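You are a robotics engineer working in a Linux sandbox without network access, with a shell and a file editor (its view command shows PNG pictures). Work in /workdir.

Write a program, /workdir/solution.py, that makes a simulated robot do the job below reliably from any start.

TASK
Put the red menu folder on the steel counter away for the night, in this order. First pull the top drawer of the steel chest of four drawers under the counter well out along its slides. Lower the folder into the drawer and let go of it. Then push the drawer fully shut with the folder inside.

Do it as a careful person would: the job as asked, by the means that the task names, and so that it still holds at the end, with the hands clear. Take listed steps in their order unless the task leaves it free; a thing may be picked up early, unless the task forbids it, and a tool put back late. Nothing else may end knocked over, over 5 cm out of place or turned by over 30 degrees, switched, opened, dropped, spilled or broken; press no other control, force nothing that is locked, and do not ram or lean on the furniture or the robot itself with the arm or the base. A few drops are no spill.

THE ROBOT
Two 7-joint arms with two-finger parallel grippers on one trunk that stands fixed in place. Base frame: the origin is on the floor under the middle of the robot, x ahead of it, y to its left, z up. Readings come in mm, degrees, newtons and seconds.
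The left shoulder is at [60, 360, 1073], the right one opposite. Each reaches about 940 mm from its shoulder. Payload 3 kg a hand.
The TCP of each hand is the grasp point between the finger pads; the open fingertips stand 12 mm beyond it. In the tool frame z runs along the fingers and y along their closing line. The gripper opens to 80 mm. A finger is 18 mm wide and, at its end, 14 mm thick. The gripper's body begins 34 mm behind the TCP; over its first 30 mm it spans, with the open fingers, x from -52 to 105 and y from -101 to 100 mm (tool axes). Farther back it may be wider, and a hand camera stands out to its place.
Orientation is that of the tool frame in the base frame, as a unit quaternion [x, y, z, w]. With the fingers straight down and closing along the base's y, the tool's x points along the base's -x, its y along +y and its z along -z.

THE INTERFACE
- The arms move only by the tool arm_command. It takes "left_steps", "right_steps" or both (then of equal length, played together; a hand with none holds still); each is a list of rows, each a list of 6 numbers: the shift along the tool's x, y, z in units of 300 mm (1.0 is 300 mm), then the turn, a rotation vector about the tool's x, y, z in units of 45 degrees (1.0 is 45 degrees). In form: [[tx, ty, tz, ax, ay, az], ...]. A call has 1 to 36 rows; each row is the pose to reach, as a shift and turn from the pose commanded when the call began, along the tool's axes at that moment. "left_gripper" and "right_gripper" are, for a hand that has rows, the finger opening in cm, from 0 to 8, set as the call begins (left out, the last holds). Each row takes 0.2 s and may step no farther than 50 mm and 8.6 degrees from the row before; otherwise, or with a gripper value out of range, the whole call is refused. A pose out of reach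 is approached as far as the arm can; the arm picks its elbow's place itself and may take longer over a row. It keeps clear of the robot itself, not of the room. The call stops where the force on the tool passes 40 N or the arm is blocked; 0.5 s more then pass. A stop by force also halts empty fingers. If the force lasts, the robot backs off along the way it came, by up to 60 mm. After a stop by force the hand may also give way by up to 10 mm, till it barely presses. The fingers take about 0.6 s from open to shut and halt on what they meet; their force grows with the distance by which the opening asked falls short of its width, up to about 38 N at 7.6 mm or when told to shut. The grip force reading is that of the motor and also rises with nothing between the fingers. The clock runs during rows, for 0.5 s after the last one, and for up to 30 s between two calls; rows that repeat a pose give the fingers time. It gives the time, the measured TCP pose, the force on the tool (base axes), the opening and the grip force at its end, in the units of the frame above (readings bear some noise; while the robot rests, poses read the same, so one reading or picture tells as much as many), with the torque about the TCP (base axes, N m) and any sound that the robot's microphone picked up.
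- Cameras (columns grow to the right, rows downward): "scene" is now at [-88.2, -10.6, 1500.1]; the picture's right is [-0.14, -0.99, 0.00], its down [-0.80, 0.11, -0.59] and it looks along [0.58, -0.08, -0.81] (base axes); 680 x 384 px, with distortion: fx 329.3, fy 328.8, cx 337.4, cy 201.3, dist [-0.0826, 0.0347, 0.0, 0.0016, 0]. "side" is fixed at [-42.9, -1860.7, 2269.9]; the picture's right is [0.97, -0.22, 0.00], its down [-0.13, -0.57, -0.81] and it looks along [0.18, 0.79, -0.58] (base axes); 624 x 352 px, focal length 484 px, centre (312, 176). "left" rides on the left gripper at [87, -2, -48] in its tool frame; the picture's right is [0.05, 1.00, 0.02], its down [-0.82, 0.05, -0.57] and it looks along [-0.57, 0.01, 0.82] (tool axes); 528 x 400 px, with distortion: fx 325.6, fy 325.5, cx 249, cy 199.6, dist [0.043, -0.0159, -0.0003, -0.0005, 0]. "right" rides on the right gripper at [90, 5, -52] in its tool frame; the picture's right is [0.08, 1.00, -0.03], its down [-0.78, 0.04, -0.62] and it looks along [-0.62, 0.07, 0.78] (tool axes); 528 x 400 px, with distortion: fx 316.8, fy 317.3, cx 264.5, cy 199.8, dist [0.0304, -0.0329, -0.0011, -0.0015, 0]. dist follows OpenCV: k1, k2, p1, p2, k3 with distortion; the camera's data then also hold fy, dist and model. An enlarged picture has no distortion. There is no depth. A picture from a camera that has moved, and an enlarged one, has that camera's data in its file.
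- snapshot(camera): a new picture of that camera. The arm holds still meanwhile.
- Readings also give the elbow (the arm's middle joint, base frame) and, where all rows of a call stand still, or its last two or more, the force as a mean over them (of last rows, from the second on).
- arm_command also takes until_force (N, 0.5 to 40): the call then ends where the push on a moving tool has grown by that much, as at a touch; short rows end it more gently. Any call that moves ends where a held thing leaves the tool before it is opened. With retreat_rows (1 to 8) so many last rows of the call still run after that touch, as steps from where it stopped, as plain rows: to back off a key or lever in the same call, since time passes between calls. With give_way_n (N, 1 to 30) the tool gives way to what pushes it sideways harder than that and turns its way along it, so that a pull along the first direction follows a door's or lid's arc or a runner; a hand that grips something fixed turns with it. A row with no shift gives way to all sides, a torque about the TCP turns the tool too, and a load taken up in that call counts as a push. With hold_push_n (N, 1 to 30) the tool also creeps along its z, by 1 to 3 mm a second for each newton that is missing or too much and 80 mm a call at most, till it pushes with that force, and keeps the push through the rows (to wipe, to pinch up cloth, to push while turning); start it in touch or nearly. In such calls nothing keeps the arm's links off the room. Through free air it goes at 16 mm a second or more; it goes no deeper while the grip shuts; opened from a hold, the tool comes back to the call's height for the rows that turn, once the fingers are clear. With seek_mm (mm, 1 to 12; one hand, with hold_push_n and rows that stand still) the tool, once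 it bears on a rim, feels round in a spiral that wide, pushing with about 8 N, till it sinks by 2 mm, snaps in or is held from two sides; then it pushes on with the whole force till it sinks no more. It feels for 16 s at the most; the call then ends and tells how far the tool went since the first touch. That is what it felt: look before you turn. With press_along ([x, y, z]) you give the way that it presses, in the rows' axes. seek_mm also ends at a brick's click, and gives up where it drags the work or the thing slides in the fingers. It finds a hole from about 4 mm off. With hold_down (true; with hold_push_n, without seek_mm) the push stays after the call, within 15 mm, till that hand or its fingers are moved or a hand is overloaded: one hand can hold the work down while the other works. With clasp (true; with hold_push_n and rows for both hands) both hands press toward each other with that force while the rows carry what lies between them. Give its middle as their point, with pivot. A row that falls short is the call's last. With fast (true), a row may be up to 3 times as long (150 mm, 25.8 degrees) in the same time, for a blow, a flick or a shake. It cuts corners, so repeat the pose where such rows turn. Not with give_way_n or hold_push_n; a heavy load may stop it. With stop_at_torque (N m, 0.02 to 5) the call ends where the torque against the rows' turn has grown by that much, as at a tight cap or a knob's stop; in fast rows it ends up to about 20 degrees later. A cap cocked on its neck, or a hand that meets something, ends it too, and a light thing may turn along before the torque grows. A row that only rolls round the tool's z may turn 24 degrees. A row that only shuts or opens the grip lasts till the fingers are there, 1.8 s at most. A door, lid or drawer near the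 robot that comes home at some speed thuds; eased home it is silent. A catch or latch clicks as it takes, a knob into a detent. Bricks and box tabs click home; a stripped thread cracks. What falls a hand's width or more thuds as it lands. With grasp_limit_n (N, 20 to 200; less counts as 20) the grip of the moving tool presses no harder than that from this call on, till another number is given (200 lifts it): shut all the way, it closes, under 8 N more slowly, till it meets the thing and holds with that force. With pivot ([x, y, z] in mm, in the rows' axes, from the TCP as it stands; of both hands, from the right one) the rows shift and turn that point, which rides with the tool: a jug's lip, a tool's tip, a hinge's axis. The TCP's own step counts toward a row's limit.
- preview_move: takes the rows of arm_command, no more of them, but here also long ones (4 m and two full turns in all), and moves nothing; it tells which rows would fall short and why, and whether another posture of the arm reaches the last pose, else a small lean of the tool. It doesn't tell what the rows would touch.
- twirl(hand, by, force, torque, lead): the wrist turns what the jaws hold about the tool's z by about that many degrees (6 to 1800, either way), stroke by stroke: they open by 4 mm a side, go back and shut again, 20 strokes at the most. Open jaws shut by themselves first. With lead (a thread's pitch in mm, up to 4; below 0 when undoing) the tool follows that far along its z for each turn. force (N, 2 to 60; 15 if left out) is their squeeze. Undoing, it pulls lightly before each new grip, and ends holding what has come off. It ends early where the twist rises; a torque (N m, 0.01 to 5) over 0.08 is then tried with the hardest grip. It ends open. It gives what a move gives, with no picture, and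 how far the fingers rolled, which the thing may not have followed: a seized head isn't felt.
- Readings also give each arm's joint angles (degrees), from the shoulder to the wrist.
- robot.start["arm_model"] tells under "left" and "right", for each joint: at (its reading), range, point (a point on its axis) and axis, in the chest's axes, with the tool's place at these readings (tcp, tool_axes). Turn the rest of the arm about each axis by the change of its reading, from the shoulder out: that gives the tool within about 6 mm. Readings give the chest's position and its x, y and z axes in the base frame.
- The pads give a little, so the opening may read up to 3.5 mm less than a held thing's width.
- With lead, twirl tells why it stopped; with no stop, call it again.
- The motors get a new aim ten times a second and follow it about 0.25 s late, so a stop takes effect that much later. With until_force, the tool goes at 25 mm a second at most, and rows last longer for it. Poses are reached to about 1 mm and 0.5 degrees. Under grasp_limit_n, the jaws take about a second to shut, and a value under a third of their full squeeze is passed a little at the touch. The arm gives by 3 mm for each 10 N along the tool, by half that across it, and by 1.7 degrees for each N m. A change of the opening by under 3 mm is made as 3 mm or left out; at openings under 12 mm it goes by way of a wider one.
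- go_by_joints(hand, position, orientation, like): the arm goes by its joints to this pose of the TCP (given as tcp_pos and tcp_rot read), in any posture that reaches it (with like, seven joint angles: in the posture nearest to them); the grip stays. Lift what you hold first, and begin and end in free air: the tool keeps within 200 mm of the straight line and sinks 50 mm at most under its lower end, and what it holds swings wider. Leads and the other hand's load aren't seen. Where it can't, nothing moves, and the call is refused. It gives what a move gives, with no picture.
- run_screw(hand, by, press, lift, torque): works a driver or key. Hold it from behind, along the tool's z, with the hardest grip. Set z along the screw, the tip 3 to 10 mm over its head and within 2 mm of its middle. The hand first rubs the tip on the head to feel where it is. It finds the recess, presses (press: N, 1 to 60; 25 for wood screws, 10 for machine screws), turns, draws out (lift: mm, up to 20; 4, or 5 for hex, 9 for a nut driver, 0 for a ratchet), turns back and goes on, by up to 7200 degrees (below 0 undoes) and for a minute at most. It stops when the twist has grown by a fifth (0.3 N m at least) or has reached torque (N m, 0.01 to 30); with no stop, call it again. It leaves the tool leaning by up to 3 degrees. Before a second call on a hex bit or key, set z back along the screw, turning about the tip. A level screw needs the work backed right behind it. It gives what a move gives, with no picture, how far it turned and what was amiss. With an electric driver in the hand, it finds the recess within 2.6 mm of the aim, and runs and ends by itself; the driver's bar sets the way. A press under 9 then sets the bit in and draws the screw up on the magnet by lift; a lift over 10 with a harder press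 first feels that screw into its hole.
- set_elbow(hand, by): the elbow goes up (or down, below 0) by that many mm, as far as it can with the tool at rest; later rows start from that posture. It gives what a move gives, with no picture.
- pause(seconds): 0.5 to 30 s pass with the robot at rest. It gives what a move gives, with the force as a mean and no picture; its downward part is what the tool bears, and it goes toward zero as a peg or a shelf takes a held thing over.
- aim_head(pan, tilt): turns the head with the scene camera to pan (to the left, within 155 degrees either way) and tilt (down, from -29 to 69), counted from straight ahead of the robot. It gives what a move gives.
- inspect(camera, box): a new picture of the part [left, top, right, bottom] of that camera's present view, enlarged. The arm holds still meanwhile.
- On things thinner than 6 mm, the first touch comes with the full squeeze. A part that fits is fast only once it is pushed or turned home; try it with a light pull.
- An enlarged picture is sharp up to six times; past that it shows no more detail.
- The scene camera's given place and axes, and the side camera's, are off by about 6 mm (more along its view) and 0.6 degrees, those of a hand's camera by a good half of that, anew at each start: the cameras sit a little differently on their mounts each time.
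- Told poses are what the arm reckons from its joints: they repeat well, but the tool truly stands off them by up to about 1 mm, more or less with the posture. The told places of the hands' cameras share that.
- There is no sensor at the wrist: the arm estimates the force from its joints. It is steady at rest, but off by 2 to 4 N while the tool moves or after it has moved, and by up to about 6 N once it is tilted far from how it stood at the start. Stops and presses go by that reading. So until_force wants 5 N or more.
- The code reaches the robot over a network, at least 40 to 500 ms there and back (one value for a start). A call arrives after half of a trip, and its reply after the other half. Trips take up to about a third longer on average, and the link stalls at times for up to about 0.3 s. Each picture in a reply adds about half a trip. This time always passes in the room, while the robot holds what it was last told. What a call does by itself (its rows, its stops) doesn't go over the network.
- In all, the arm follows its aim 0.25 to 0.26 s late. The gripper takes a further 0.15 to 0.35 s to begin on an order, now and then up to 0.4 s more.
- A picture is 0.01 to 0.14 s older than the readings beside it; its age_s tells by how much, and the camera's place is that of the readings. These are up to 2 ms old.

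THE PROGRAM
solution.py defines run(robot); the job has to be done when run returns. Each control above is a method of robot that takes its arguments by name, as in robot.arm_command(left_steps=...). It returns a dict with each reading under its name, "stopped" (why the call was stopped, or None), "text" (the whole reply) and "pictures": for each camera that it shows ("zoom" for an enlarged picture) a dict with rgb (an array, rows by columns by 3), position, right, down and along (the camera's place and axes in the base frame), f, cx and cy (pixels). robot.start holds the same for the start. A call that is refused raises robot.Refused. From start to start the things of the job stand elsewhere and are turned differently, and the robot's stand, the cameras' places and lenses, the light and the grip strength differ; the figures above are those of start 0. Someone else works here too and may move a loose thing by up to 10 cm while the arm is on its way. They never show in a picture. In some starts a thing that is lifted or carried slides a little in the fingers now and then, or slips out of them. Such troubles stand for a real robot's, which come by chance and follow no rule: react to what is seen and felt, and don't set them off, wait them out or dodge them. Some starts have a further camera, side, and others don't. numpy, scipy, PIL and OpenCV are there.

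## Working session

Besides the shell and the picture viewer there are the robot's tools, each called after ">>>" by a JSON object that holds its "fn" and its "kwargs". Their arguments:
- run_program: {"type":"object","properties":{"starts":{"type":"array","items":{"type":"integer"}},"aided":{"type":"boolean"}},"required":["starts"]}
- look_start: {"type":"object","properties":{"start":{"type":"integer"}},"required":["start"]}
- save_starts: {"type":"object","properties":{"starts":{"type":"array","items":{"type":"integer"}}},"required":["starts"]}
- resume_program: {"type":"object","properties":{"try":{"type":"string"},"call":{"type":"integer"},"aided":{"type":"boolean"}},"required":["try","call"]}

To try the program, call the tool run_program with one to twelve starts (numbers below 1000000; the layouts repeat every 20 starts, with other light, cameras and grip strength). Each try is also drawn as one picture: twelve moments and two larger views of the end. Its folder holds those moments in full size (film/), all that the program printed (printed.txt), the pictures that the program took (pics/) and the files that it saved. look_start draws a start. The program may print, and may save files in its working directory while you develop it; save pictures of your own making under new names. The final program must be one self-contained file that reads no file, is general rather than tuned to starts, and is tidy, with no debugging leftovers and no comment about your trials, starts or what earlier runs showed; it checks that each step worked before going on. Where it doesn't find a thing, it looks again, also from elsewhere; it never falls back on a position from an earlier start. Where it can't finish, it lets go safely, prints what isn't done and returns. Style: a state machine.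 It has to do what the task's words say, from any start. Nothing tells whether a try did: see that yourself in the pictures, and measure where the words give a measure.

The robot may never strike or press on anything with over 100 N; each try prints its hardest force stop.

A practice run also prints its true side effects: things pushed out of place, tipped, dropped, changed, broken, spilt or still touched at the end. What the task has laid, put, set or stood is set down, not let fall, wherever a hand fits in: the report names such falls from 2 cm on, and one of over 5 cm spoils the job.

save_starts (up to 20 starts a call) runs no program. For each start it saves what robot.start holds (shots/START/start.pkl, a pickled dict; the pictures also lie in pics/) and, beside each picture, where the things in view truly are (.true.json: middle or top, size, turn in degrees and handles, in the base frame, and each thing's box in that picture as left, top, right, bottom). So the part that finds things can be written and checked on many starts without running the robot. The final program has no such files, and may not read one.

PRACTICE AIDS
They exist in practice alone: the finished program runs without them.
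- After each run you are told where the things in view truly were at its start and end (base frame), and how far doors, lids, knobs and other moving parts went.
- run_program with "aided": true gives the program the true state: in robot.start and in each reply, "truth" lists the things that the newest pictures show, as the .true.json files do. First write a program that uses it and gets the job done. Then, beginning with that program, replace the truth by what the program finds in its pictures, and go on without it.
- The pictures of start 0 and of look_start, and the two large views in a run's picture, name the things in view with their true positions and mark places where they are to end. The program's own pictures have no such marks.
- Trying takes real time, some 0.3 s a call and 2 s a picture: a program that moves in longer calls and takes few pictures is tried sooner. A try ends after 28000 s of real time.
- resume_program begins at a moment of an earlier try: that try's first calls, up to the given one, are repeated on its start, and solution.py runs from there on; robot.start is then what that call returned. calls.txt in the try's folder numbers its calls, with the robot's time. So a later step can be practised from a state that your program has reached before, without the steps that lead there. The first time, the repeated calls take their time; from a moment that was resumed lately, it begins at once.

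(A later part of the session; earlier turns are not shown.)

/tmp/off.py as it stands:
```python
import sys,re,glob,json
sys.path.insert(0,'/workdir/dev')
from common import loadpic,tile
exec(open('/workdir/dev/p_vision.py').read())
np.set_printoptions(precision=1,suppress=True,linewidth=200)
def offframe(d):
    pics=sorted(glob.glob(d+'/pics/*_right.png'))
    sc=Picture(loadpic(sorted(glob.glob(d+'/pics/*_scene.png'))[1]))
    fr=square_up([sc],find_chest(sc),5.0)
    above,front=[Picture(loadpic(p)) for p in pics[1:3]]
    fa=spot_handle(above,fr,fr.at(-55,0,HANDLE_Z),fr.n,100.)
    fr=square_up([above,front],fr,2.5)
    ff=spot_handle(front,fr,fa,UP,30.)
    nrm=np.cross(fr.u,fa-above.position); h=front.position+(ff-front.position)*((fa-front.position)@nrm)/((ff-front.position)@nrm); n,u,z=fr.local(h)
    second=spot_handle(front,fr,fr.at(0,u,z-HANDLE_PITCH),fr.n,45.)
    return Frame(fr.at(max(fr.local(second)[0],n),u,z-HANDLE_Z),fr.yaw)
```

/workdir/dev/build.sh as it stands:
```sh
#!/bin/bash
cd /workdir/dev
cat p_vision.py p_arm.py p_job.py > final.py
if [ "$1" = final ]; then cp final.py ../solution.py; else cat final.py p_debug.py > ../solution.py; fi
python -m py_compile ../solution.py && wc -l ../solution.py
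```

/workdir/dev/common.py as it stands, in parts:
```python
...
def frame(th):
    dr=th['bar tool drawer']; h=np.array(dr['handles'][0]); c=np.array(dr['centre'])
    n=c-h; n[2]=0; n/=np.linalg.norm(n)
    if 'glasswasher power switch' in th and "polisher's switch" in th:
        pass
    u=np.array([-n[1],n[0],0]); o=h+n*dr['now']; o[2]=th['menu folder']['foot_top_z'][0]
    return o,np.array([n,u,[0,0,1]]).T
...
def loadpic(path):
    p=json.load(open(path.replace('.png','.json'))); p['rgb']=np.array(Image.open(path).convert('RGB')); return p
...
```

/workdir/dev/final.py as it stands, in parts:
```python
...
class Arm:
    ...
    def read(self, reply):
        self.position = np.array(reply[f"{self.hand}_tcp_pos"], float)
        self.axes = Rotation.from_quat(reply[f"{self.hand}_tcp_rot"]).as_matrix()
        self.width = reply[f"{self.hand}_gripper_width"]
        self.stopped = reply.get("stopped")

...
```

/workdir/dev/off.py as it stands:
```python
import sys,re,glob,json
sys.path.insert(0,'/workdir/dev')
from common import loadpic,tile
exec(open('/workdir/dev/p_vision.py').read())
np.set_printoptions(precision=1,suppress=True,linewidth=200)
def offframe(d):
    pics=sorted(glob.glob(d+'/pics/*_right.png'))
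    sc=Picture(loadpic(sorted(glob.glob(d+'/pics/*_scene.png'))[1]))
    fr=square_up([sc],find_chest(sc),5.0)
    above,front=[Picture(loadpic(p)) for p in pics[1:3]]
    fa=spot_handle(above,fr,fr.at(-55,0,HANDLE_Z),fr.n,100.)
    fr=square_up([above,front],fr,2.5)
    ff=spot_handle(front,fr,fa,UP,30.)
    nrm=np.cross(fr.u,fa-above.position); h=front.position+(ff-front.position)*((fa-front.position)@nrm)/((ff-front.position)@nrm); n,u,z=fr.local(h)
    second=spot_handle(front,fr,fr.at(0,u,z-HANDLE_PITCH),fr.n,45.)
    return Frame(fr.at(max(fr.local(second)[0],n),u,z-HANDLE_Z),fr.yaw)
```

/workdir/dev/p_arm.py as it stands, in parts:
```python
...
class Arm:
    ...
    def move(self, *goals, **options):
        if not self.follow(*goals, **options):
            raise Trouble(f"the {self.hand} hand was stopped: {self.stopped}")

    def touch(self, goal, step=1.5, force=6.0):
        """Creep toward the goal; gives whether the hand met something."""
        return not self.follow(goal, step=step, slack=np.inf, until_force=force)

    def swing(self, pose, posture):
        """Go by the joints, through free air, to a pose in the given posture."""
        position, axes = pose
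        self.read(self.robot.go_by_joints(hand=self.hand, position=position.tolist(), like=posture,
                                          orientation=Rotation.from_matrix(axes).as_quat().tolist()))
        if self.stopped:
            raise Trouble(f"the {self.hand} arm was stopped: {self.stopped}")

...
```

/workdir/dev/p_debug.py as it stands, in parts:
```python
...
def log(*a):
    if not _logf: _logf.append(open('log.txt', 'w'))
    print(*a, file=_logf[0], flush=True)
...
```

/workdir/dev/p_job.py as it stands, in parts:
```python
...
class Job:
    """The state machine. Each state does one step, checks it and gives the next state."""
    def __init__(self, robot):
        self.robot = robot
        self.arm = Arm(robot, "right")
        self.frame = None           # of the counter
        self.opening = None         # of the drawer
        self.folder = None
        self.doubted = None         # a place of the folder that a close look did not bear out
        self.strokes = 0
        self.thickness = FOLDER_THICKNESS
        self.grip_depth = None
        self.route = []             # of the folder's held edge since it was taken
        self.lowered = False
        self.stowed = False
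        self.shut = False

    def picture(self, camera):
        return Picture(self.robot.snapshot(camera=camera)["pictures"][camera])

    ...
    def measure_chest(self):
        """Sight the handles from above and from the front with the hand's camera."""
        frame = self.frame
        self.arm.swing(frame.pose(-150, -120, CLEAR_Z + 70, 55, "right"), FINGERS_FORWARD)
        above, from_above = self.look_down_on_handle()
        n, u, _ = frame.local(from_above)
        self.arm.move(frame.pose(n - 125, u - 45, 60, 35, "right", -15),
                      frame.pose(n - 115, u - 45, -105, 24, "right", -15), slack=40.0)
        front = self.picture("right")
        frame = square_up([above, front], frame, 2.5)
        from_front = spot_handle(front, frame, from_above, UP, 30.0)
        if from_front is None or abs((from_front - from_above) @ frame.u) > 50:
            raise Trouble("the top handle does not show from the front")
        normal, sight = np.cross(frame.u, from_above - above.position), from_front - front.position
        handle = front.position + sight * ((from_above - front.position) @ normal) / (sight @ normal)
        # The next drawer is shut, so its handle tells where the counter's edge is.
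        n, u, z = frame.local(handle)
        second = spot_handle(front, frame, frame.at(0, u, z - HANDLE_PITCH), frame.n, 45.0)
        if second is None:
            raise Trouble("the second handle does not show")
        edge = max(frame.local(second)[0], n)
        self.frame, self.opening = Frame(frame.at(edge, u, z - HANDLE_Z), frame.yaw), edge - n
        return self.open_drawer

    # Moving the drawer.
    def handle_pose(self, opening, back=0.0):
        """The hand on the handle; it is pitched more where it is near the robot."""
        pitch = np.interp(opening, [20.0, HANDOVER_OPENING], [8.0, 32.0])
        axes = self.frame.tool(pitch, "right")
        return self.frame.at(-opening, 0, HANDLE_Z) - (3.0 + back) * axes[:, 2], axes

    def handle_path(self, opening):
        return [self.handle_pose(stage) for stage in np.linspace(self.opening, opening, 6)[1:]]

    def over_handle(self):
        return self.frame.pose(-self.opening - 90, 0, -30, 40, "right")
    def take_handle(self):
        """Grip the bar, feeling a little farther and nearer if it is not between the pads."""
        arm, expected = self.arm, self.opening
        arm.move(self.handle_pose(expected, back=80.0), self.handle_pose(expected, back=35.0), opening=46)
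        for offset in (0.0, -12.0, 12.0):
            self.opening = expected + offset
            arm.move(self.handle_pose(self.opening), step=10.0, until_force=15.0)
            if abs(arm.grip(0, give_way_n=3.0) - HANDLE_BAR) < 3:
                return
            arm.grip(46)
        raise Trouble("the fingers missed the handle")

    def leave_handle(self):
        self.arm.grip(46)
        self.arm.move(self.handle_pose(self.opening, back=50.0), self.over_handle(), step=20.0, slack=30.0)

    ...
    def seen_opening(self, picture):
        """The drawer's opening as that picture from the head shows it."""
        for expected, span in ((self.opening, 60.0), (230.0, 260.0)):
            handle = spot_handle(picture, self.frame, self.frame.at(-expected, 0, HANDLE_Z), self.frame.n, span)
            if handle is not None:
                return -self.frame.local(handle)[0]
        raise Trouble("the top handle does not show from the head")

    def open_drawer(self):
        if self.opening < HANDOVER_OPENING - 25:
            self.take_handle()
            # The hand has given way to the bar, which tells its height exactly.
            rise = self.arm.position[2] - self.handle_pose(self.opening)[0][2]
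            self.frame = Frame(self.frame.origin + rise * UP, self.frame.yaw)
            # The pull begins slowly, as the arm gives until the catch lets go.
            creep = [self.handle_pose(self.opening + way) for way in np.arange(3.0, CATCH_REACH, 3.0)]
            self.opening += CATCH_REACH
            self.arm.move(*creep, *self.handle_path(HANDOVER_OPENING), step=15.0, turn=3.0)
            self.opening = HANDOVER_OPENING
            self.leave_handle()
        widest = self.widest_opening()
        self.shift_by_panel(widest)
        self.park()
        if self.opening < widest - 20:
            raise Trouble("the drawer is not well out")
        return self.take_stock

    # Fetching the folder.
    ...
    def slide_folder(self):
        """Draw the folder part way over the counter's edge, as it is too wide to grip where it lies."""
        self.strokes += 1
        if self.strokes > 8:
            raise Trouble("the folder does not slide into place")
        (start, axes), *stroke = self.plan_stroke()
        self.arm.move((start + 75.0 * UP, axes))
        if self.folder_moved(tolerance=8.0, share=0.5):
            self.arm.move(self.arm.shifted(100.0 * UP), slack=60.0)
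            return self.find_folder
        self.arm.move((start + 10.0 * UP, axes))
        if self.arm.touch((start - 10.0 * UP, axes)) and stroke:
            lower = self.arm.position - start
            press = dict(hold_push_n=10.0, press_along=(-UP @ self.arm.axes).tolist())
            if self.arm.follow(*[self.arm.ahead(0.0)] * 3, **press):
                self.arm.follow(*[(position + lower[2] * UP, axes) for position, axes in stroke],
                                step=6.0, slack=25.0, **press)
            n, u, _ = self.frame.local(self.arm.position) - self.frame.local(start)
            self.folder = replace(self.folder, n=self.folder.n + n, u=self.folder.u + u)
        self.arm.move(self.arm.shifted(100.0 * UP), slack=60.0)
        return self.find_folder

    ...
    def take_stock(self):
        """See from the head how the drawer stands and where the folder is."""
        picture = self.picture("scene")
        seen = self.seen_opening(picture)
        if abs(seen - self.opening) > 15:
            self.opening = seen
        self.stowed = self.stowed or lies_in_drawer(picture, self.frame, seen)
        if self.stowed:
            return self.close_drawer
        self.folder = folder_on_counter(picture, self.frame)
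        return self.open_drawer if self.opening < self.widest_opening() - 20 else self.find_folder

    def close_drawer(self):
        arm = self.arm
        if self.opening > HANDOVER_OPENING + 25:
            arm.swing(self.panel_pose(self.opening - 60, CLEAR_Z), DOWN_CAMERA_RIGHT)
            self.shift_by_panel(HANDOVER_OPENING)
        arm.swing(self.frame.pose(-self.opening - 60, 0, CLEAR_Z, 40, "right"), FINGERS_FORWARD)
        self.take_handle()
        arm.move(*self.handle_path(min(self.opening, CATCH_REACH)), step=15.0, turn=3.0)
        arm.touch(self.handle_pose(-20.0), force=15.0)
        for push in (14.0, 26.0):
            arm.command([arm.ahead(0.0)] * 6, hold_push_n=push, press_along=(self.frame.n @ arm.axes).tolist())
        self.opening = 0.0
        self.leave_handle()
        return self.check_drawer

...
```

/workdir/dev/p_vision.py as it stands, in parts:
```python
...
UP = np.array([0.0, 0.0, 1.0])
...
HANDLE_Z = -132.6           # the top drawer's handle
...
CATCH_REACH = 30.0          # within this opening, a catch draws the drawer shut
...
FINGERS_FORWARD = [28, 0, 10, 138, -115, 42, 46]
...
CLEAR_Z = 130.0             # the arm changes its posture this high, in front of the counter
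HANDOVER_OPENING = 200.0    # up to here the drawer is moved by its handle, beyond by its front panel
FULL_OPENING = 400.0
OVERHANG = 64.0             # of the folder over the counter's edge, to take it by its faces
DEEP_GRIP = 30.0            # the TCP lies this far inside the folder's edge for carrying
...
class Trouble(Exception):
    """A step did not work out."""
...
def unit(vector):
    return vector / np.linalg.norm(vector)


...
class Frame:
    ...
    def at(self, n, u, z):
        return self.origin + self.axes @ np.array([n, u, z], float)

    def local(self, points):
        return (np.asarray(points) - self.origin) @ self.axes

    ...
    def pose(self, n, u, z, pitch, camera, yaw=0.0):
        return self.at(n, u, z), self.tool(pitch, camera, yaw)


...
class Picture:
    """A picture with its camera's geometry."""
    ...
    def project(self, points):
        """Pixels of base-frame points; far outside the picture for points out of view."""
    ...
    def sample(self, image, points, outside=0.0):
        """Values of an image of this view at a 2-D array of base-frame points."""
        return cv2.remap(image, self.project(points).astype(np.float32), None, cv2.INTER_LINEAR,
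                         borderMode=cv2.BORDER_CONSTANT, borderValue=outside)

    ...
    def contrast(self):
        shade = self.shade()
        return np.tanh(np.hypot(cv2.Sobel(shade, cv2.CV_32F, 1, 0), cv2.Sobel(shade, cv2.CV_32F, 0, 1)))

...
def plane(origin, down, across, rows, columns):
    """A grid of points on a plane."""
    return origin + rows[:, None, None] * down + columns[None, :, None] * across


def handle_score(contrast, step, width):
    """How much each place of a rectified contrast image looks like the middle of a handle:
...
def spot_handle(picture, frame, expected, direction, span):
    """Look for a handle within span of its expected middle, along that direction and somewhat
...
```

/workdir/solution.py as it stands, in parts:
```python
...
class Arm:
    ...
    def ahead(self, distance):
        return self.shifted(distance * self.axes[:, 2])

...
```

```bash
cd /workdir; (cd dev; ./build.sh final); echo == 141; sed -n '/STATE release_folder/,/STATE check_drawer/p' runs/051_start141/log.txt | cut -c1-200 | head -32; echo == 142; grep -n "STATE\|limit" runs/051_start142/log.txt | sed 's/q \[[^]]*\]//' | cut -c1-220; echo == 170;  sed -n '/STATE take_folder/,/STATE take_stock/p' runs/051_start170/log.txt | sed 's/q \[[^]]*\]//' | cut -c1-220 | tail -22
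```

```text
917 ../solution.py
== 141
STATE release_folder
   63 t120 R  3 [-98.9 -45.  -67.9] pitch 28 F [-0.8  3.2 -0.2] w 79.8 g 0.4 q [  40   49    4   95 -118   40   52] {'right_gripper': 8.0}   | in tool [ -3.  15. 134.] tilt 21 foot -203 D399.7
   64 t126 R 26 [-136.1  -44.7 -153.6] pitch 51 F [1.2 2.  1.1] w 79.8 g 0.0 q [ 32  57   9  91 -97  27  30]    | in tool [ -3. -85. 121.] tilt 0 foot -203 D399.8
   65 t128 R  8 [-135.4  -44.9   95.8] pitch 70 F [0.1 1.8 0.9] w 79.8 g 0.1 q [ 12  33  34  99 -43  45 -25]    | in tool [ -4. -37. 319.] tilt 0 foot -203 D399.8
   66 go_by_joints   folder [   6.8  -42.6 -192.6] yaw -0 tilt 0 size [277.0, 206.0, 21.0] drawer 399.8
STATE take_stock
   67 snapshot {'camera': 'scene'}  folder [   6.8  -42.6 -192.6] yaw -0 tilt 0 size [277.0, 206.0, 21.0] drawer 399.8
  => seen opening 380 believed 380
STATE close_drawer
   68 go_by_joints   folder [   6.8  -42.6 -192.6] yaw -0 tilt 0 size [277.0, 206.0, 21.0] drawer 399.8 opener [-145.  183.] 57
   69 t136 R  6 [-333.1   -2.9  -27.8] pitch 90 F [-0.2  1.   0.2] w 63.7 g 0.0 q [ 53  27   2 118  -2  35 -38] {'right_gripper': 6.4}   D399.8
   70 t137 R  6 [-332.5   -2.9  -34.3] pitch 90 F [0.1 0.6 0.5] w 63.7 g 0.1 q [ 53  28   2 118  -2  34 -38] {'until_force': 12.0} row 3 (right hand): the force on the tool changed by as much as was a
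STATE recover
   71 t140 R  3 [-333.3   -1.4  -34.1] pitch 90 F [0.2 1.  0.3] w 79.8 g 0.0 q [ 53  28   2 118  -2  34 -38] {'right_gripper': 8.0}   | in tool [  37. -341.  159.] tilt 0 foot -203 D398.7
   72 t142 R  6 [-333.9   -2.2   20.7] pitch 90 F [ 0.3  0.7 -0.8] w 79.8 g 0.1 q [ 52  22   3 118  -2  40 -38]    | in tool [  36. -342.  213.] tilt 0 foot -203 D398.7
   73 t144 R 10 [-198.3   -4.2  199.5] pitch 90 F [-0.  -0.6  1. ] w 79.8 g 0.1 q [ 46  25  -1  84   0  71 -48]    | in tool [  35. -208.  392.] tilt 0 foot -203 D398.7
   74 go_by_joints   folder [   7.8  -42.7 -192.6] yaw -0 tilt 0 size [277.0, 206.0, 21.0] drawer 398.7
STATE take_stock
   75 snapshot {'camera': 'scene'}  folder [   7.8  -42.7 -192.6] yaw -0 tilt 0 size [277.0, 206.0, 21.0] drawer 398.7
  => seen opening 379 believed 380
STATE close_drawer
   76 go_by_joints   folder [   7.8  -42.7 -192.6] yaw -0 tilt 0 size [277.0, 206.0, 21.0] drawer 398.7 opener [-144.  183.] 57
   77 t151 R  6 [-332.9   -1.7  -27.4] pitch 90 F [0.6 0.2 1.5] w 63.7 g 0.1 q [ 53  27   2 118  -2  34 -38] {'right_gripper': 6.4}   D398.7
   78 t154 R  6 [-333.1   -2.2  -68.5] pitch 90 F [0.6 0.2 1.1] w 63.7 g 0.0 q [ 54  32   1 117   0  30 -39] {'until_force': 12.0}   D398.7
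   79 t155 R  3 [-333.1   -2.   -68.5] pitch 90 F [ 1.2 -0.4  0.6] w 23.0 g 30.9 q [ 54  32   1 117  -1  30 -39] {'right_gripper': 0.0}   D379.4
   80 t159 R 13 [-154.5   -2.1  -68.7] pitch 90 F [-1.1  8.5  1.1] w 23.0 g 31.0 q [ 43  51   1  82  -1  47 -50]    D200.3
   81 t161 R  3 [-154.2   -2.   -68.7] pitch 90 F [-0.2  0.7  0.4] w 64.4 g 0.1 q [ 43  51   1  82  -1  47 -50] {'right_gripper': 6.4}   D200.0
   82 t162 R  6 [-181.3   -6.1  129.6] pitch 90 F [-0.   0.7  0.3] w 64.4 g 0.0 q [ 43  30   2  86  -2  64 -47]    D200.0
   83 go_by_joints   folder [ 205.4  -42.6 -192.6] yaw -0 tilt 0 size [277.0, 206.0, 21.0] drawer 200.0
   84 t168 R  9 [-232.6   -3.6 -113.3] pitch 32 F [-0.6  3.2  2. ] w 46.2 g 0.1 q [  34   49   22  108 -118   56   54] {'right_gripper': 4.6}   D200.0
   85 t170 R  4 [-202.7   -3.4 -131.1] pitch 32 F [-0.4  2.8  0.7] w 46.2 g 0.2 q [  34   53   21  102 -120   54   52] {'until_force': 15.0}   D200.0
   86 t171 R  3 [-203.1   -3.6 -130.1] pitch 32 F [-0.4  2.9  3. ] w 11.7 g 30.8 q [  34   53   20  102 -120   54   52] {'give_way_n': 3.0, 'right_gripper': 0.0}   D200.3
== 142
1:STATE clear_view
4:STATE look_around
8:STATE measure_chest
16:STATE open_drawer
31:STATE take_stock
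34:STATE find_folder
39:STATE slide_folder
43:   30 t74 R 14 [ 151.1 -143.9   34.3] pitch 75 F [ 0.1 -0.  -2.2] w 79.9 g 0.1  {'until_force': 6.0} row 10 (right hand): the force on the tool passed its limit at 40 N (the r  
44:   31 t76 R  3 [ 151.4 -143.6   34.2] pitch 75 F [-0.6  0.5 -2.7] w 79.9 g 0.0  {'hold_push_n': 10.0} row 3 (right hand): the force on the tool passed its limit at 40 N (the re  
46:STATE find_folder
50:STATE slide_folder
58:STATE find_folder
62:STATE take_folder
72:STATE lower_folder
75:STATE shorten_grip
84:STATE lay_folder
88:STATE release_folder
93:STATE take_stock
96:STATE close_drawer
114:STATE check_drawer
== 170
   42 t98 R  4 [ -32.2 -158.5   10. ] pitch 0 F [ 2.   6.1 -1.1] w 59.8 g 0.1  {'until_force': 10.0}   | in tool [  0.  -2. 112.] tilt 0 foot 0 D400.8
   43 t100 R  3 [ -32.2 -158.5   11.3] pitch 0 F [1.5 5.  3.3] w 21.6 g 36.3  {'right_gripper': 0.0}   | in tool [  0.  -0. 112.] tilt 0 foot 0 D400.8
STATE lower_folder
   44 t105 R 19 [-187.   -45.4   11.2] pitch 50 F [ 0.3  2.4 -1.3] w 21.6 g 35.8     | in tool [ -0.  -1. 112.] tilt 50 foot -192 D400.8
   45 t106 R  3 [-186.5  -45.6   -1.3] pitch 50 F [-0.1  1.9 -2.1] w 21.6 g 35.7  {'until_force': 10.0}   | in tool [  0.  -0. 112.] tilt 50 foot -203 D400.8
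STATE shorten_grip
   46 t108 R  3 [-186.3  -45.7   -1.3] pitch 50 F [-0.8  3.  -0.7] w 28.8 g 0.1  {'right_gripper': 2.8600000000000003}   | in tool [ -1.   2. 113.] tilt 49 foot -203 D400.8
   47 t110 R  3 [-192.9  -46.3    6.2] pitch 50 F [ 1.6  3.7 -0.4] w 28.8 g 0.5     | in tool [ -1.   1. 123.] tilt 49 foot -203 D400.8
   48 snapshot {'camera': 'right'}  folder [-114.9  -44.2  -88.6] yaw -0 tilt 49 size [282.0, 208.0, 22.0] drawer 400.8 opener [-196.  221.] -82
  => grip depth 20.178634889582945
   49 t112 R  5 [-205.2  -46.7   20.8] pitch 50 F [-0.   3.6 -1.1] w 28.8 g 0.8     | in tool [ -1.   2. 141.] tilt 49 foot -203 D400.8
   50 snapshot {'camera': 'right'}  folder [-115.7  -44.8  -88.6] yaw -0 tilt 49 size [282.0, 208.0, 22.0] drawer 400.8 opener [-196.  221.] -82
  => grip depth 1.3996853242405034
   51 t115 R  3 [-205.1  -46.3   20.6] pitch 50 F [-0.2  3.8 -0.1] w 21.4 g 36.4  {'right_gripper': 0.0}   | in tool [ -1.   0. 142.] tilt 50 foot -203 D400.7
STATE lay_folder
   52 t117 R  5 [-141.3  -46.4  -30.3] pitch 32 F [ 0.9  3.5 -3.5] w 21.4 g 36.0     | in tool [ -1.  -0. 142.] tilt 32 foot -189 D400.7
   53 t119 R  7 [-121.1  -46.   -53.7] pitch 27 F [ 1.6  4.2 -1. ] w 0.0 g 27.9  {'until_force': 10.0} row 7 (right hand): the held thing left the tool; the commanded pose is no  | in tool [  3.  60. 183.] tilt 1 foot -2
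   54 t121 R  3 [-121.4  -46.3  -65.4] pitch 27 F [ 1.4  4.1 -1.5] w 0.0 g 27.8  {'until_force': 10.0}   | in tool [  4.  51. 179.] tilt 0 foot -203 D400.7
STATE recover
   55 t123 R  9 [-122.   -45.5  201.2] pitch 27 F [ 0.2  2.6 -1.2] w 0.0 g 27.7     | in tool [  5. 287. 301.] tilt 0 foot -203 D400.7
   56 go_by_joints   folder [  15.8  -49.  -191.6] yaw 1 tilt 0 size [282.0, 208.0, 22.0] drawer 400.7
STATE take_stock
```

```bash
cd /workdir; sed -n '/STATE measure_chest/,/STATE find_folder/p' runs/051_start141/log.txt | grep "=>\| 2[0-2] t" | sed 's/q \[[^]]*\]//'| cut -c1-160; python - <<'E'
import re,glob
d=[]
for f in sorted(glob.glob('runs/0[345]*/log.txt')):
    m=re.findall(r'seen opening (-?\d+) believed (-?\d+)',open(f).read())
    if m and int(m[0][1])>300: d.append((int(m[0][0])-int(m[0][1]),f.split('/')[1],[int(a) for a,b in m[:3]]))
print(sorted(x[0] for x in d)); print([x for x in d if abs(x[0])>10])
print('change between first two looks',sorted(x[2][1]-x[2][0] for x in d if len(x[2])>1))
E
cat > /tmp/t5.py <<'E'
exec(open('/workdir/dev/off.py').read())
d='runs/051_start141'
fr=offframe(d)
f=sorted(glob.glob(d+'/pics/*_scene.png'))[2]
p=Picture(loadpic(f)); im=cv2.resize(p.rgb.astype(np.uint8)[:,:,::-1],None,fx=3,fy=3,interpolation=cv2.INTER_CUBIC)
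h=spot_handle(p,fr,fr.at(-400,0,HANDLE_Z),fr.n,60.)
for q,c in ((h,(0,0,255)),(fr.at(-400,0,HANDLE_Z),(0,255,0))):
    x,y=p.project(q[None])[0]*3+1; cv2.circle(im,(int(x),int(y)),3,c,-1)
cv2.imwrite('/tmp/v.png',im[int(y)-200:int(y)+130,int(x)-350:int(x)+350])
E
python /tmp/t5.py
```

```text
  => from above: own frame [ -30.     7.  -132.6] true frame [   2.1    2.4 -141.2]
  => frame err [ 1.1 -5.4 -3.3] yaw err -0.59 opening 0.3312397686018791
   20 t44 R  3 [-352.5   -4.4  -68.7] pitch 90 F [ 0.2  1.4 -1.1] w 64.2 g 0.0  {'right_gripper': 6.4}   D398.6
   21 t46 R  9 [-182.9   -2.4  128.8] pitch 90 F [-0.3  0.1  0.2] w 64.2 g 0.0     D398.6
  => frame err [ 1.1 -5.4 -0.4] yaw err -0.59 opening 398.8769153842067
  => seen opening 380 believed 399
  => frame err [ 1.1 -5.4 -0.4] yaw err -0.59 opening 400.44320375643184
  => seen opening 380 believed 400
[-19, -16, -16, -16, -16, -15, -13, -11, -10, -9, -9, -8, -8, -8, -7, -7, -7, -7, -7, -7, -7, -7, -7, -7, -6, -6, -5, -5, -4, -4, -4, -4, -4, -4, -4, -4, -4, -4, -4, -4, -3, -3, -3, -3, -3, -3, -3, -2, -2, -2, -2, -1, -1, -1, 0, 0, 0, 0, 1, 1, 1, 1, 2, 2, 2, 3, 3, 3, 3, 3, 4, 5, 5, 7, 7, 7, 8, 10, 12]
[(-11, '035_start22', [390, 390]), (-13, '035_start40', [387, 378]), (-16, '041_start13', [384, 383]), (-16, '044_start100', [384, 384]), (12, '044_start103', [413, 413]), (-16, '045_start13', [385, 379]), (-16, '046_start13', [384, 384, 383]), (-15, '051_start138', [385, 385]), (-19, '051_start141', [380, 380, 380])]
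change between first two looks [-27, -9, -7, -6, -4, -3, -3, -2, -2, -2, -2, -2, -2, -1, -1, -1, -1, -1, -1, -1, -1, -1, -1, -1, 0, 0, 0, 0, 0, 0, 0, 0, 0, 0, 0, 0, 0, 0, 0, 0, 0, 0, 0, 0, 0, 0, 0, 0, 0, 0, 0, 0, 0, 0, 0, 0, 0, 0, 0, 0, 0, 0, 0, 0, 0, 0, 0, 0, 0, 1, 1, 1, 1, 1, 1, 2]
```

View /tmp/v.png

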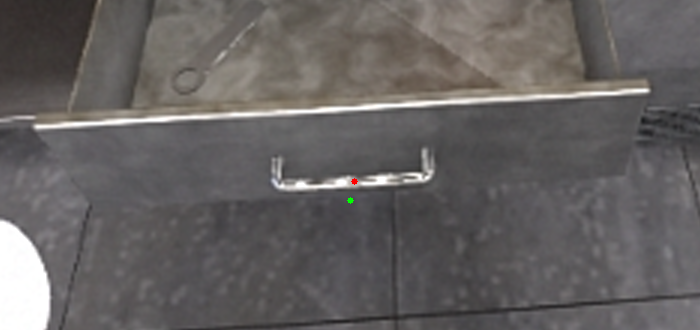

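```bash
cd /workdir/dev && python - <<'E'
s=open('p_job.py').read()
def rep(old,new):
    global s
    assert s.count(old)==1,old
    s=s.replace(old,new)
rep('''        self.opening = None         # of the drawer
''','''        self.opening = None         # of the drawer
        self.head_error = 0.0       # by which the head's camera overrates that opening
''')
rep('''edge - n
        return self.open_drawer
''','''edge - n
        return self.close_drawer if self.stowed else self.open_drawer
''')
rep('''        arm, expected = self.arm, self.opening
''','''        arm, expected = self.arm, self.opening
        if self.frame.local(arm.position)[2] > 0:
            arm.swing(self.frame.pose(-expected - 60, 0, CLEAR_Z, 40, "right"), FINGERS_FORWARD)
''')
rep('''        arm.swing(self.frame.pose(-self.opening - 60, 0, CLEAR_Z, 40, "right"), FINGERS_FORWARD)
        self.take_handle()
''','''        self.take_handle()
''')
rep('''            raise Trouble("the drawer is not well out")
''','''            raise Trouble("the drawer is not well out")
        self.head_error = np.clip(self.seen_opening(self.picture("scene")) - self.opening, -35.0, 35.0)
''')
rep('''        if abs(seen - self.opening) > 15:
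            self.opening = seen
''','''        if abs(seen - self.head_error - self.opening) > 10:
            self.opening = seen - self.head_error
        if self.opening < AJAR:
            return self.measure_chest
''')
rep('''self.arm.touch((start - 10.0 * UP, axes))''','''self.arm.touch((start - 10.0 * UP, axes), step=1.0, force=6.0)''')
rep('''arm.touch(self.handle_pose(-20.0), force=15.0)''','''arm.touch(self.handle_pose(-20.0), step=1.5, force=15.0)''')
open('p_job.py','w').write(s)
s=open('p_arm.py').read()
rep('def touch(self, goal, step=1.5, force=6.0):','def touch(self, goal, step, force):')
open('p_arm.py','w').write(s)
s=open('p_vision.py').read()
rep('''HANDOVER_OPENING = 200.0''','''AJAR = 120.0                # up to this opening the hand's camera sees the two upper handles
HANDOVER_OPENING = 200.0''')
open('p_vision.py','w').write(s)
E
cat > hook_drawer.py <<'E'

# test hooks: setbacks while the drawer is handled
_n = {'take': 0, 'check': 0}
_th = Job.take_handle
def _th2(self):
    _th(self); _n['take'] += 1
    k = _n['take']
    if k == 1: raise Trouble('test at first grip')
    if k == 2:
        self.arm.move(*self.handle_path(150.0), step=6.0, turn=3.0); raise Trouble('test in mid pull')
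    if self.stowed and not _n.get('mid'):
        _n['mid'] = 1
        self.arm.move(*self.handle_path(80.0), step=15.0, turn=3.0); raise Trouble('test in mid push')
Job.take_handle = _th2
_cd = Job.check_drawer
def check_drawer(self):
    _n['check'] += 1
    if _n['check'] == 1: raise Trouble('test at check')
    return _cd(self)
Job.check_drawer = check_drawer
E
./build.sh && cat hook_drawer.py >> ../solution.py && python -m py_compile ../solution.py
```

```text
1005 ../solution.py
```

>>> {"fn": "run_program", "kwargs": {"starts": [141,130,129,117], "aided": true}}

```text
start 141: the program ran to its end; ended at 256 s after 127 calls; force stops 0; side effects: none; picture: runs/052_start141/film.png
truly, at the start (base frame, mm): bar tool drawer middle [961.0, 168.0, 713.0], slid to 0.0 (shut 0.0, open 484.0); menu folder middle [870.0, 60.0, 879.0], turned 4.0 degrees; highball glass middle [863.0, -174.0, 941.0], turned -129.0 degrees; polisher's switch middle [775.0, 284.0, 911.0], turned to -0.0 degrees (shut 0.0, open 50.0); beer glass middle [858.0, -372.0, 944.0], turned 118.0 degrees; polishing brush middle [900.0, 294.0, 1043.0], turned to 0.0 degrees (shut 0.0, open 360.0); tumbler middle [931.0, -275.0, 921.0], turned 115.0 degrees; glasswasher power switch middle [804.0, -223.0, 776.0], turned to 50.0 degrees (shut 0.0, open 50.0); glasswasher programme dial middle [817.0, -322.0, 769.0], turned to -0.0 degrees (shut 0.0, open 90.0)
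truly, at the end (base frame, mm): bar tool drawer middle [877.0, 162.0, 713.0], slid to 84.8 (shut 0.0, open 484.0); menu folder middle [1041.0, 130.0, 676.0], turned 4.0 degrees
truly, parts that move: bar tool drawer slides from 0 (shut) to 484 (open) mm: 0 at the start, 0 to 401.3 on the way, 84.8 at the end; polisher's switch turns from 0 (shut) to 50 (open) degrees: -0 at the start, -0 to -0 on the way, -0 at the end; polishing brush turns from 0 (shut) to 360 (open) degrees: 0 at the start, 0 to 0 on the way, 0 at the end; glasswasher power switch turns from 0 (shut) to 50 (open) degrees: 50 at the start, 50 to 50 on the way, 50 at the end; glasswasher programme dial turns from 0 (shut) to 90 (open) degrees: -0 at the start, -0 to -0 on the way, -0 at the end; coaster drawer slides from 0 (shut) to 484 (open) mm: 0 at the start, 0 to 0 on the way, 0 at the end; cloth drawer slides from 0 (shut) to 484 (open) mm: 0 at the start, 0 to 0 on the way, 0 at the end; lid of the olive well turns from 0 (shut) to 95 (open) degrees: -0 at the start, -0 to -0 on the way, -0 at the end
Setback in open_drawer: test at first grip
Setback in open_drawer: test in mid pull
Setback in close_drawer: test in mid push
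Setback in close_drawer: the fingers missed the drawer's front panel
Setback in close_drawer: the fingers missed the drawer's front panel
Setback in close_drawer: the fingers missed the drawer's front panel
Setback in close_drawer: the fingers missed the drawer's front panel
Not done: the drawer is not shut with the folder inside.

start 130: the program ran to its end; ended at 269 s after 137 calls; force stops 0; side effects: none; picture: runs/052_start130/film.png
truly, at the start (base frame, mm): bar tool drawer middle [839.0, -158.0, 709.0], slid to 0.0 (shut 0.0, open 484.0); menu folder middle [721.0, -271.0, 876.0], turned -47.0 degrees; highball glass middle [515.0, -314.0, 938.0], turned 154.0 degrees; beer glass middle [471.0, -515.0, 940.0], turned 142.0 degrees; tumbler middle [603.0, -560.0, 918.0], turned 84.0 degrees; vinegar bottle middle [950.0, -406.0, 1216.0], turned 28.0 degrees; polisher's switch middle [794.0, 57.0, 908.0], turned to -0.0 degrees (shut 0.0, open 50.0); polishing brush middle [888.0, -27.0, 1039.0], turned to 0.0 degrees (shut 0.0, open 360.0); lid of the cherry well middle [865.0, -491.0, 928.0], turned to -0.0 degrees (shut 0.0, open 95.0); glasswasher power switch middle [447.0, -314.0, 772.0], turned to 50.0 degrees (shut 0.0, open 50.0); lid of the onion well middle [799.0, -565.0, 928.0], turned to -0.0 degrees (shut 0.0, open 95.0); lid of the olive well middle [932.0, -416.0, 928.0], turned to -0.0 degrees (shut 0.0, open 95.0); olive middle [917.0, -423.0, 880.0], turned 92.0 degrees; olive oil bottle middle [1031.0, -331.0, 1216.0], turned 28.0 degrees; lid of the caper berry well middle [732.0, -639.0, 928.0], turned to -0.0 degrees (shut 0.0, open 95.0); cherry middle [891.0, -504.0, 880.0], turned -60.0 degrees
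truly, at the end (base frame, mm): bar tool drawer middle [839.0, -158.0, 709.0], slid to -0.0 (shut 0.0, open 484.0); menu folder middle [932.0, -298.0, 673.0], turned -42.0 degrees; beer glass middle [471.0, -515.0, 940.0], turned 142.0 degrees; highball glass middle [515.0, -314.0, 938.0], turned 154.0 degrees; orange middle [370.0, -578.0, 900.0], turned 99.0 degrees; orange middle [270.0, -544.0, 900.0], turned 3.0 degrees; tumbler middle [603.0, -560.0, 918.0], turned 84.0 degrees
truly, parts that move: bar tool drawer slides from 0 (shut) to 484 (open) mm: 0 at the start, 0 to 399.8 on the way, -0 at the end; polisher's switch turns from 0 (shut) to 50 (open) degrees: -0 at the start, -0 to -0 on the way, -0 at the end; polishing brush turns from 0 (shut) to 360 (open) degrees: 0 at the start, 0 to 0 on the way, 0 at the end; lid of the cherry well turns from 0 (shut) to 95 (open) degrees: -0 at the start, -0 to -0 on the way, -0 at the end; glasswasher power switch turns from 0 (shut) to 50 (open) degrees: 50 at the start, 50 to 50 on the way, 50 at the end; lid of the onion well turns from 0 (shut) to 95 (open) degrees: -0 at the start, -0 to -0 on the way, -0 at the end; lid of the olive well turns from 0 (shut) to 95 (open) degrees: -0 at the start, -0 to -0 on the way, -0 at the end; lid of the caper berry well turns from 0 (shut) to 95 (open) degrees: -0 at the start, -0 to -0 on the way, -0 at the end
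Setback in open_drawer: test at first grip
Setback in open_drawer: test in mid pull
Setback in close_drawer: test in mid push
Setback in check_drawer: test at check

start 129: the program ran to its end; ended at 308 s after 137 calls; force stops 0; side effects: none; picture: runs/052_start129/film.png
truly, at the start (base frame, mm): bar tool drawer middle [758.0, -123.0, 702.0], slid to 61.3 (shut 0.0, open 484.0); menu folder middle [701.0, -254.0, 869.0], turned 152.0 degrees; highball glass middle [469.0, -293.0, 931.0], turned -130.0 degrees; tumbler middle [547.0, -430.0, 911.0], turned 95.0 degrees; polisher's switch middle [763.0, 51.0, 901.0], turned to -0.0 degrees (shut 0.0, open 50.0); beer glass middle [374.0, -427.0, 933.0], turned 65.0 degrees; polishing brush middle [854.0, -35.0, 1032.0], turned to 0.0 degrees (shut 0.0, open 360.0); glasswasher power switch middle [408.0, -313.0, 765.0], turned to 50.0 degrees (shut 0.0, open 50.0); lid of the cherry well middle [823.0, -498.0, 921.0], turned to -0.0 degrees (shut 0.0, open 95.0); glasswasher programme dial middle [344.0, -390.0, 758.0], turned to -0.0 degrees (shut 0.0, open 90.0); lid of the olive well middle [891.0, -425.0, 921.0], turned to -0.0 degrees (shut 0.0, open 95.0)
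truly, at the end (base frame, mm): bar tool drawer middle [803.0, -165.0, 702.0], slid to -0.0 (shut 0.0, open 484.0); menu folder middle [879.0, -300.0, 666.0], turned 137.0 degrees; beer glass middle [374.0, -427.0, 933.0], turned 65.0 degrees; highball glass middle [469.0, -293.0, 931.0], turned -130.0 degrees; tumbler middle [547.0, -430.0, 911.0], turned 95.0 degrees; orange middle [271.0, -538.0, 893.0], turned 93.0 degrees; orange middle [348.0, -603.0, 893.0], turned 91.0 degrees
truly, parts that move: bar tool drawer slides from 0 (shut) to 484 (open) mm: 61.3 at the start, -0 to 360.5 on the way, -0 at the end; polisher's switch turns from 0 (shut) to 50 (open) degrees: -0 at the start, -0 to -0 on the way, -0 at the end; polishing brush turns from 0 (shut) to 360 (open) degrees: 0 at the start, 0 to 0 on the way, 0 at the end; glasswasher power switch turns from 0 (shut) to 50 (open) degrees: 50 at the start, 50 to 50 on the way, 50 at the end; lid of the cherry well turns from 0 (shut) to 95 (open) degrees: -0 at the start, -0 to -0 on the way, -0 at the end; glasswasher programme dial turns from 0 (shut) to 90 (open) degrees: -0 at the start, -0 to -0 on the way, -0 at the end; lid of the olive well turns from 0 (shut) to 95 (open) degrees: -0 at the start, -0 to -0 on the way, -0 at the end; coaster drawer slides from 0 (shut) to 484 (open) mm: 0 at the start, 0 to 0 on the way, 0 at the end
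Setback in open_drawer: test at first grip
Setback in open_drawer: test in mid pull
Setback in close_drawer: test in mid push
Setback in check_drawer: test at check

start 117: the program ran to its end; ended at 311 s after 163 calls; force stops 0; side effects: none; picture: runs/052_start117/film.png
truly, at the start (base frame, mm): bar tool drawer middle [771.0, -106.0, 701.0], slid to 76.9 (shut 0.0, open 484.0); menu folder middle [799.0, -250.0, 867.0], turned 158.0 degrees; highball glass middle [740.0, -448.0, 929.0], turned -131.0 degrees; polisher's switch middle [678.0, 29.0, 899.0], turned to -0.0 degrees (shut 0.0, open 50.0); glasswasher power switch middle [642.0, -478.0, 764.0], turned to 50.0 degrees (shut 0.0, open 50.0); tumbler middle [805.0, -538.0, 909.0], turned -153.0 degrees; glasswasher programme dial middle [642.0, -578.0, 757.0], turned to -0.0 degrees (shut 0.0, open 90.0); beer glass middle [763.0, -667.0, 932.0], turned 157.0 degrees; orange middle [657.0, -739.0, 891.0], turned 84.0 degrees; polishing brush middle [803.0, 22.0, 1030.0], turned to 0.0 degrees (shut 0.0, open 360.0)
truly, at the end (base frame, mm): bar tool drawer middle [762.0, -106.0, 701.0], slid to 85.9 (shut 0.0, open 484.0); menu folder middle [927.0, -156.0, 664.0], turned 177.0 degrees
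truly, parts that move: bar tool drawer slides from 0 (shut) to 484 (open) mm: 76.9 at the start, 76.2 to 403.1 on the way, 85.9 at the end; polisher's switch turns from 0 (shut) to 50 (open) degrees: -0 at the start, -0 to -0 on the way, -0 at the end; glasswasher power switch turns from 0 (shut) to 50 (open) degrees: 50 at the start, 50 to 50 on the way, 50 at the end; glasswasher programme dial turns from 0 (shut) to 90 (open) degrees: -0 at the start, -0 to -0 on the way, -0 at the end; polishing brush turns from 0 (shut) to 360 (open) degrees: 0 at the start, 0 to 0 on the way, 0 at the end; coaster drawer slides from 0 (shut) to 484 (open) mm: 0 at the start, 0 to 0 on the way, 0 at the end; lid of the olive well turns from 0 (shut) to 95 (open) degrees: -0 at the start, -0 to -0 on the way, -0 at the end; lid of the cherry well turns from 0 (shut) to 95 (open) degrees: -0 at the start, -0 to -0 on the way, -0 at the end
Setback in open_drawer: test at first grip
Setback in open_drawer: test in mid pull
Setback in close_drawer: test in mid push
Setback in close_drawer: the fingers missed the handle
Setback in close_drawer: the fingers missed the handle
Setback in close_drawer: the fingers missed the handle
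Setback in close_drawer: the fingers missed the handle
Not done: the drawer is not shut with the folder inside.
```

```bash
cd /workdir; (cd dev; ./build.sh final); for s in 141 117 130 129; do echo == $s; grep -B1 "seen opening" runs/052_start$s/log.txt | grep -v "^--" | sed 's/.*drawer \([-0-9.]*\).*/true \1/' | paste - - | cut -c1-70 | tr '\n' ';'; echo; done; grep "frame err\|from above" runs/052_start117/log.txt | cut -c1-140
```

```text
923 ../solution.py
== 141
true 0.1	  => seen opening -27 believed 0;true 148.9	  => seen opening 123 believed 0;true 401.2	  => seen opening 378 believed 400;true 401.2	  => seen opening 378 believed 400;true 401.0	  => seen opening 378 believed 400;true 84.8	  => seen opening 239 believed 202;true 84.8	  => seen opening 239 believed 261;true 84.8	  => seen opening 239 believed 261;true 84.8	  => seen opening 239 believed 261;
== 117
true 76.5	  => seen opening 70 believed 77;true 149.2	  => seen opening 136 believed 76;true 403.1	  => seen opening 396 believed 400;true 403.1	  => seen opening 396 believed 400;true 403.0	  => seen opening 396 believed 400;true 85.9	  => seen opening 212 believed 200;true 85.9	  => seen opening 211 believed 228;true 85.9	  => seen opening 211 believed 227;true 85.9	  => seen opening 211 believed 227;
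== 130
true -0.0	  => seen opening 1 believed 0;true 148.2	  => seen opening 153 believed 1;true 399.2	  => seen opening 404 believed 400;true 399.2	  => seen opening 404 believed 400;true 399.2	  => seen opening 404 believed 400;true 76.4	  => seen opening 83 believed 199;true -0.0	  => seen opening 3 believed 0;
== 129
true 60.2	  => seen opening 57 believed 63;true 146.3	  => seen opening 140 believed 61;true 359.9	  => seen opening 359 believed 363;true 359.9	  => seen opening 359 believed 363;true 359.8	  => seen opening 359 believed 363;true 80.8	  => seen opening 75 believed 199;true -0.0	  => seen opening -5 believed 0;
  => frame err [ 3.9 -0.4  3.4] yaw err -0.26 opening None
  => from above: own frame [ -84.     6.  -132.6] true frame [ -80.     6.  -129.2]
  => frame err [-3.1 -0.9  2.4] yaw err 0.04 opening 76.88653669255208
  => frame err [-3.1 -0.9  2.4] yaw err 0.04 opening 76.88653669255208
  => from above: own frame [ -77.     8.  -132.6] true frame [ -80.1    7.  -130.2]
  => frame err [-4.1 -2.   3.4] yaw err -0.01 opening 76.10283143138857
  => frame err [-4.1 -2.   3.4] yaw err -0.01 opening 76.10283143138857
  => frame err [-4.1 -2.  -2.4] yaw err -0.01 opening 400.07982628223414
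```

```bash
cd /workdir; cat > /tmp/t6.py <<'E'
import os
from multiprocessing import Pool
from scipy.signal import find_peaks
exec(open('/workdir/dev/off.py').read())
def do(d):
    try: fr=offframe(d)
    except Exception: return []
    log=open(d+'/log.txt').read()
    snaps=[l for l in log.splitlines() if "snapshot {'camera': 'scene'}" in l]
    fs=sorted(glob.glob(d+'/pics/*_scene.png'))[1:]
    if len(fs)!=len(snaps): return []
    out=[]
    for f,l in zip(fs,snaps):
        m=re.search(r'drawer (-?[\d.]+)',l)
        if not m: continue
        true=float(m.group(1)); p=Picture(loadpic(f))
        expected=fr.at(-230,0,HANDLE_Z); span=280.
        slant = np.linalg.norm(np.cross(fr.n, unit(expected - p.position)))
        rows, columns = np.arange(-span - 40.0, span + 41.0), np.arange(-190.0, 191.0)
        c = p.sample(p.contrast(), plane(expected, fr.n, fr.u, rows, columns))
        sc = cv2.GaussianBlur(handle_score(c, 1.0, 14.0 / slant), (0, 0), 1.5)[40:-40, 135:-135].max(axis=1)
        op=230-rows[40:-40]
        out.append((f,true,sc[abs(op-true)<35].max(),sc[op<true-50].max(initial=-1),sc[op>true+50].max(initial=-1)))
    return out
ds=sorted(glob.glob('runs/04[1568]_*')+glob.glob('runs/05[012]_*'))
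with Pool(os.cpu_count()) as P: R=sum(P.map(do,ds),[])
A=np.array([r[1:] for r in R])
for lo,hi in ((-5,110),(110,300),(300,500)):
    x=A[(A[:,0]>lo)&(A[:,0]<=hi)]
    print(lo,hi,len(x),'true score',np.percentile(x[:,1],[0,5,50,100]).round(2).tolist(),'false behind',np.percentile(x[:,2],[50,95,100]).round(2).tolist(),'false in front',np.percentile(x[:,3],[50,95,100]).round(2).tolist(),
      'true/max',np.percentile(x[:,1]/x[:,1:].max(1),[0,5,50]).round(2).tolist(),'behind/max',np.percentile(x[:,2]/x[:,1:].max(1),[50,95,100]).round(2).tolist())
E
python /tmp/t6.py
```

```text
-5 110 63 true score [0.34, 0.36, 0.52, 0.62] false behind [-0.02, 0.04, 0.06] false in front [0.42, 0.53, 0.54] true/max [0.84, 0.95, 1.0] behind/max [-0.03, 0.08, 0.17]
110 300 5 true score [0.22, 0.23, 0.38, 0.61] false behind [0.01, 0.05, 0.05] false in front [0.05, 0.3, 0.31] true/max [1.0, 1.0, 1.0] behind/max [0.03, 0.08, 0.09]
300 500 104 true score [0.2, 0.35, 0.56, 0.65] false behind [0.1, 0.49, 0.57] false in front [0.0, 0.07, 0.11] true/max [0.75, 1.0, 1.0] behind/max [0.17, 0.97, 1.0]
```

```bash
cd /workdir/dev && python - <<'E'
s=open('p_job.py').read()
def rep(old,new):
    global s
    assert s.count(old)==1,old
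    s=s.replace(old,new)
rep('''    def handle_path(self, opening):
        return [self.handle_pose(stage) for stage in np.linspace(self.opening, opening, 6)[1:]]

''','')
rep('- (3.0 + back) * axes[:, 2], axes','- (HANDLE_GRIP + back) * axes[:, 2], axes')
rep('''    def leave_handle(self):
''','''    def shift_by_handle(self, *openings):
        """Move the drawer through these openings by its held handle, and note how far it got."""
        try:
            self.arm.move(*map(self.handle_pose, openings), step=15.0, turn=3.0)
        finally:
            self.opening = -self.frame.local(self.arm.ahead(HANDLE_GRIP)[0])[0]

    def leave_handle(self):
''')
rep('''            creep = [self.handle_pose(self.opening + way) for way in np.arange(3.0, CATCH_REACH, 3.0)]
            self.opening += CATCH_REACH
            self.arm.move(*creep, *self.handle_path(HANDOVER_OPENING), step=15.0, turn=3.0)
            self.opening = HANDOVER_OPENING
''','''            free = self.opening + CATCH_REACH
            self.shift_by_handle(*np.arange(self.opening, free, 3.0), *np.linspace(free, HANDOVER_OPENING, 6))
''')
rep('''        arm.move(*self.handle_path(min(self.opening, CATCH_REACH)), step=15.0, turn=3.0)
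''','''        self.shift_by_handle(*np.linspace(self.opening, min(self.opening, CATCH_REACH), 6))
''')
rep('''        """The drawer's opening as that picture from the head shows it."""
''','''        """The drawer's opening as that picture from the head shows it, or else as the hand last felt it."""
''')
rep('''        raise Trouble("the top handle does not show from the head")
''','''        return self.opening + self.head_error
''')
open('p_job.py','w').write(s)
s=open('p_vision.py').read()
rep('''OVERHANG = 64.0''','''HANDLE_GRIP = 3.0           # the held bar lies this far beyond the TCP
OVERHANG = 64.0''')
open('p_vision.py','w').write(s)
s=open('hook_drawer.py').read()
rep("self.arm.move(*self.handle_path(150.0), step=6.0, turn=3.0)","self.shift_by_handle(*np.linspace(self.opening, 150., 25))")
rep("self.arm.move(*self.handle_path(80.0), step=15.0, turn=3.0)","self.shift_by_handle(*np.linspace(self.opening, 80., 6))")
open('hook_drawer.py','w').write(s)
E
./build.sh && cat hook_drawer.py >> ../solution.py && python -m py_compile ../solution.py
```

```text
1008 ../solution.py
```

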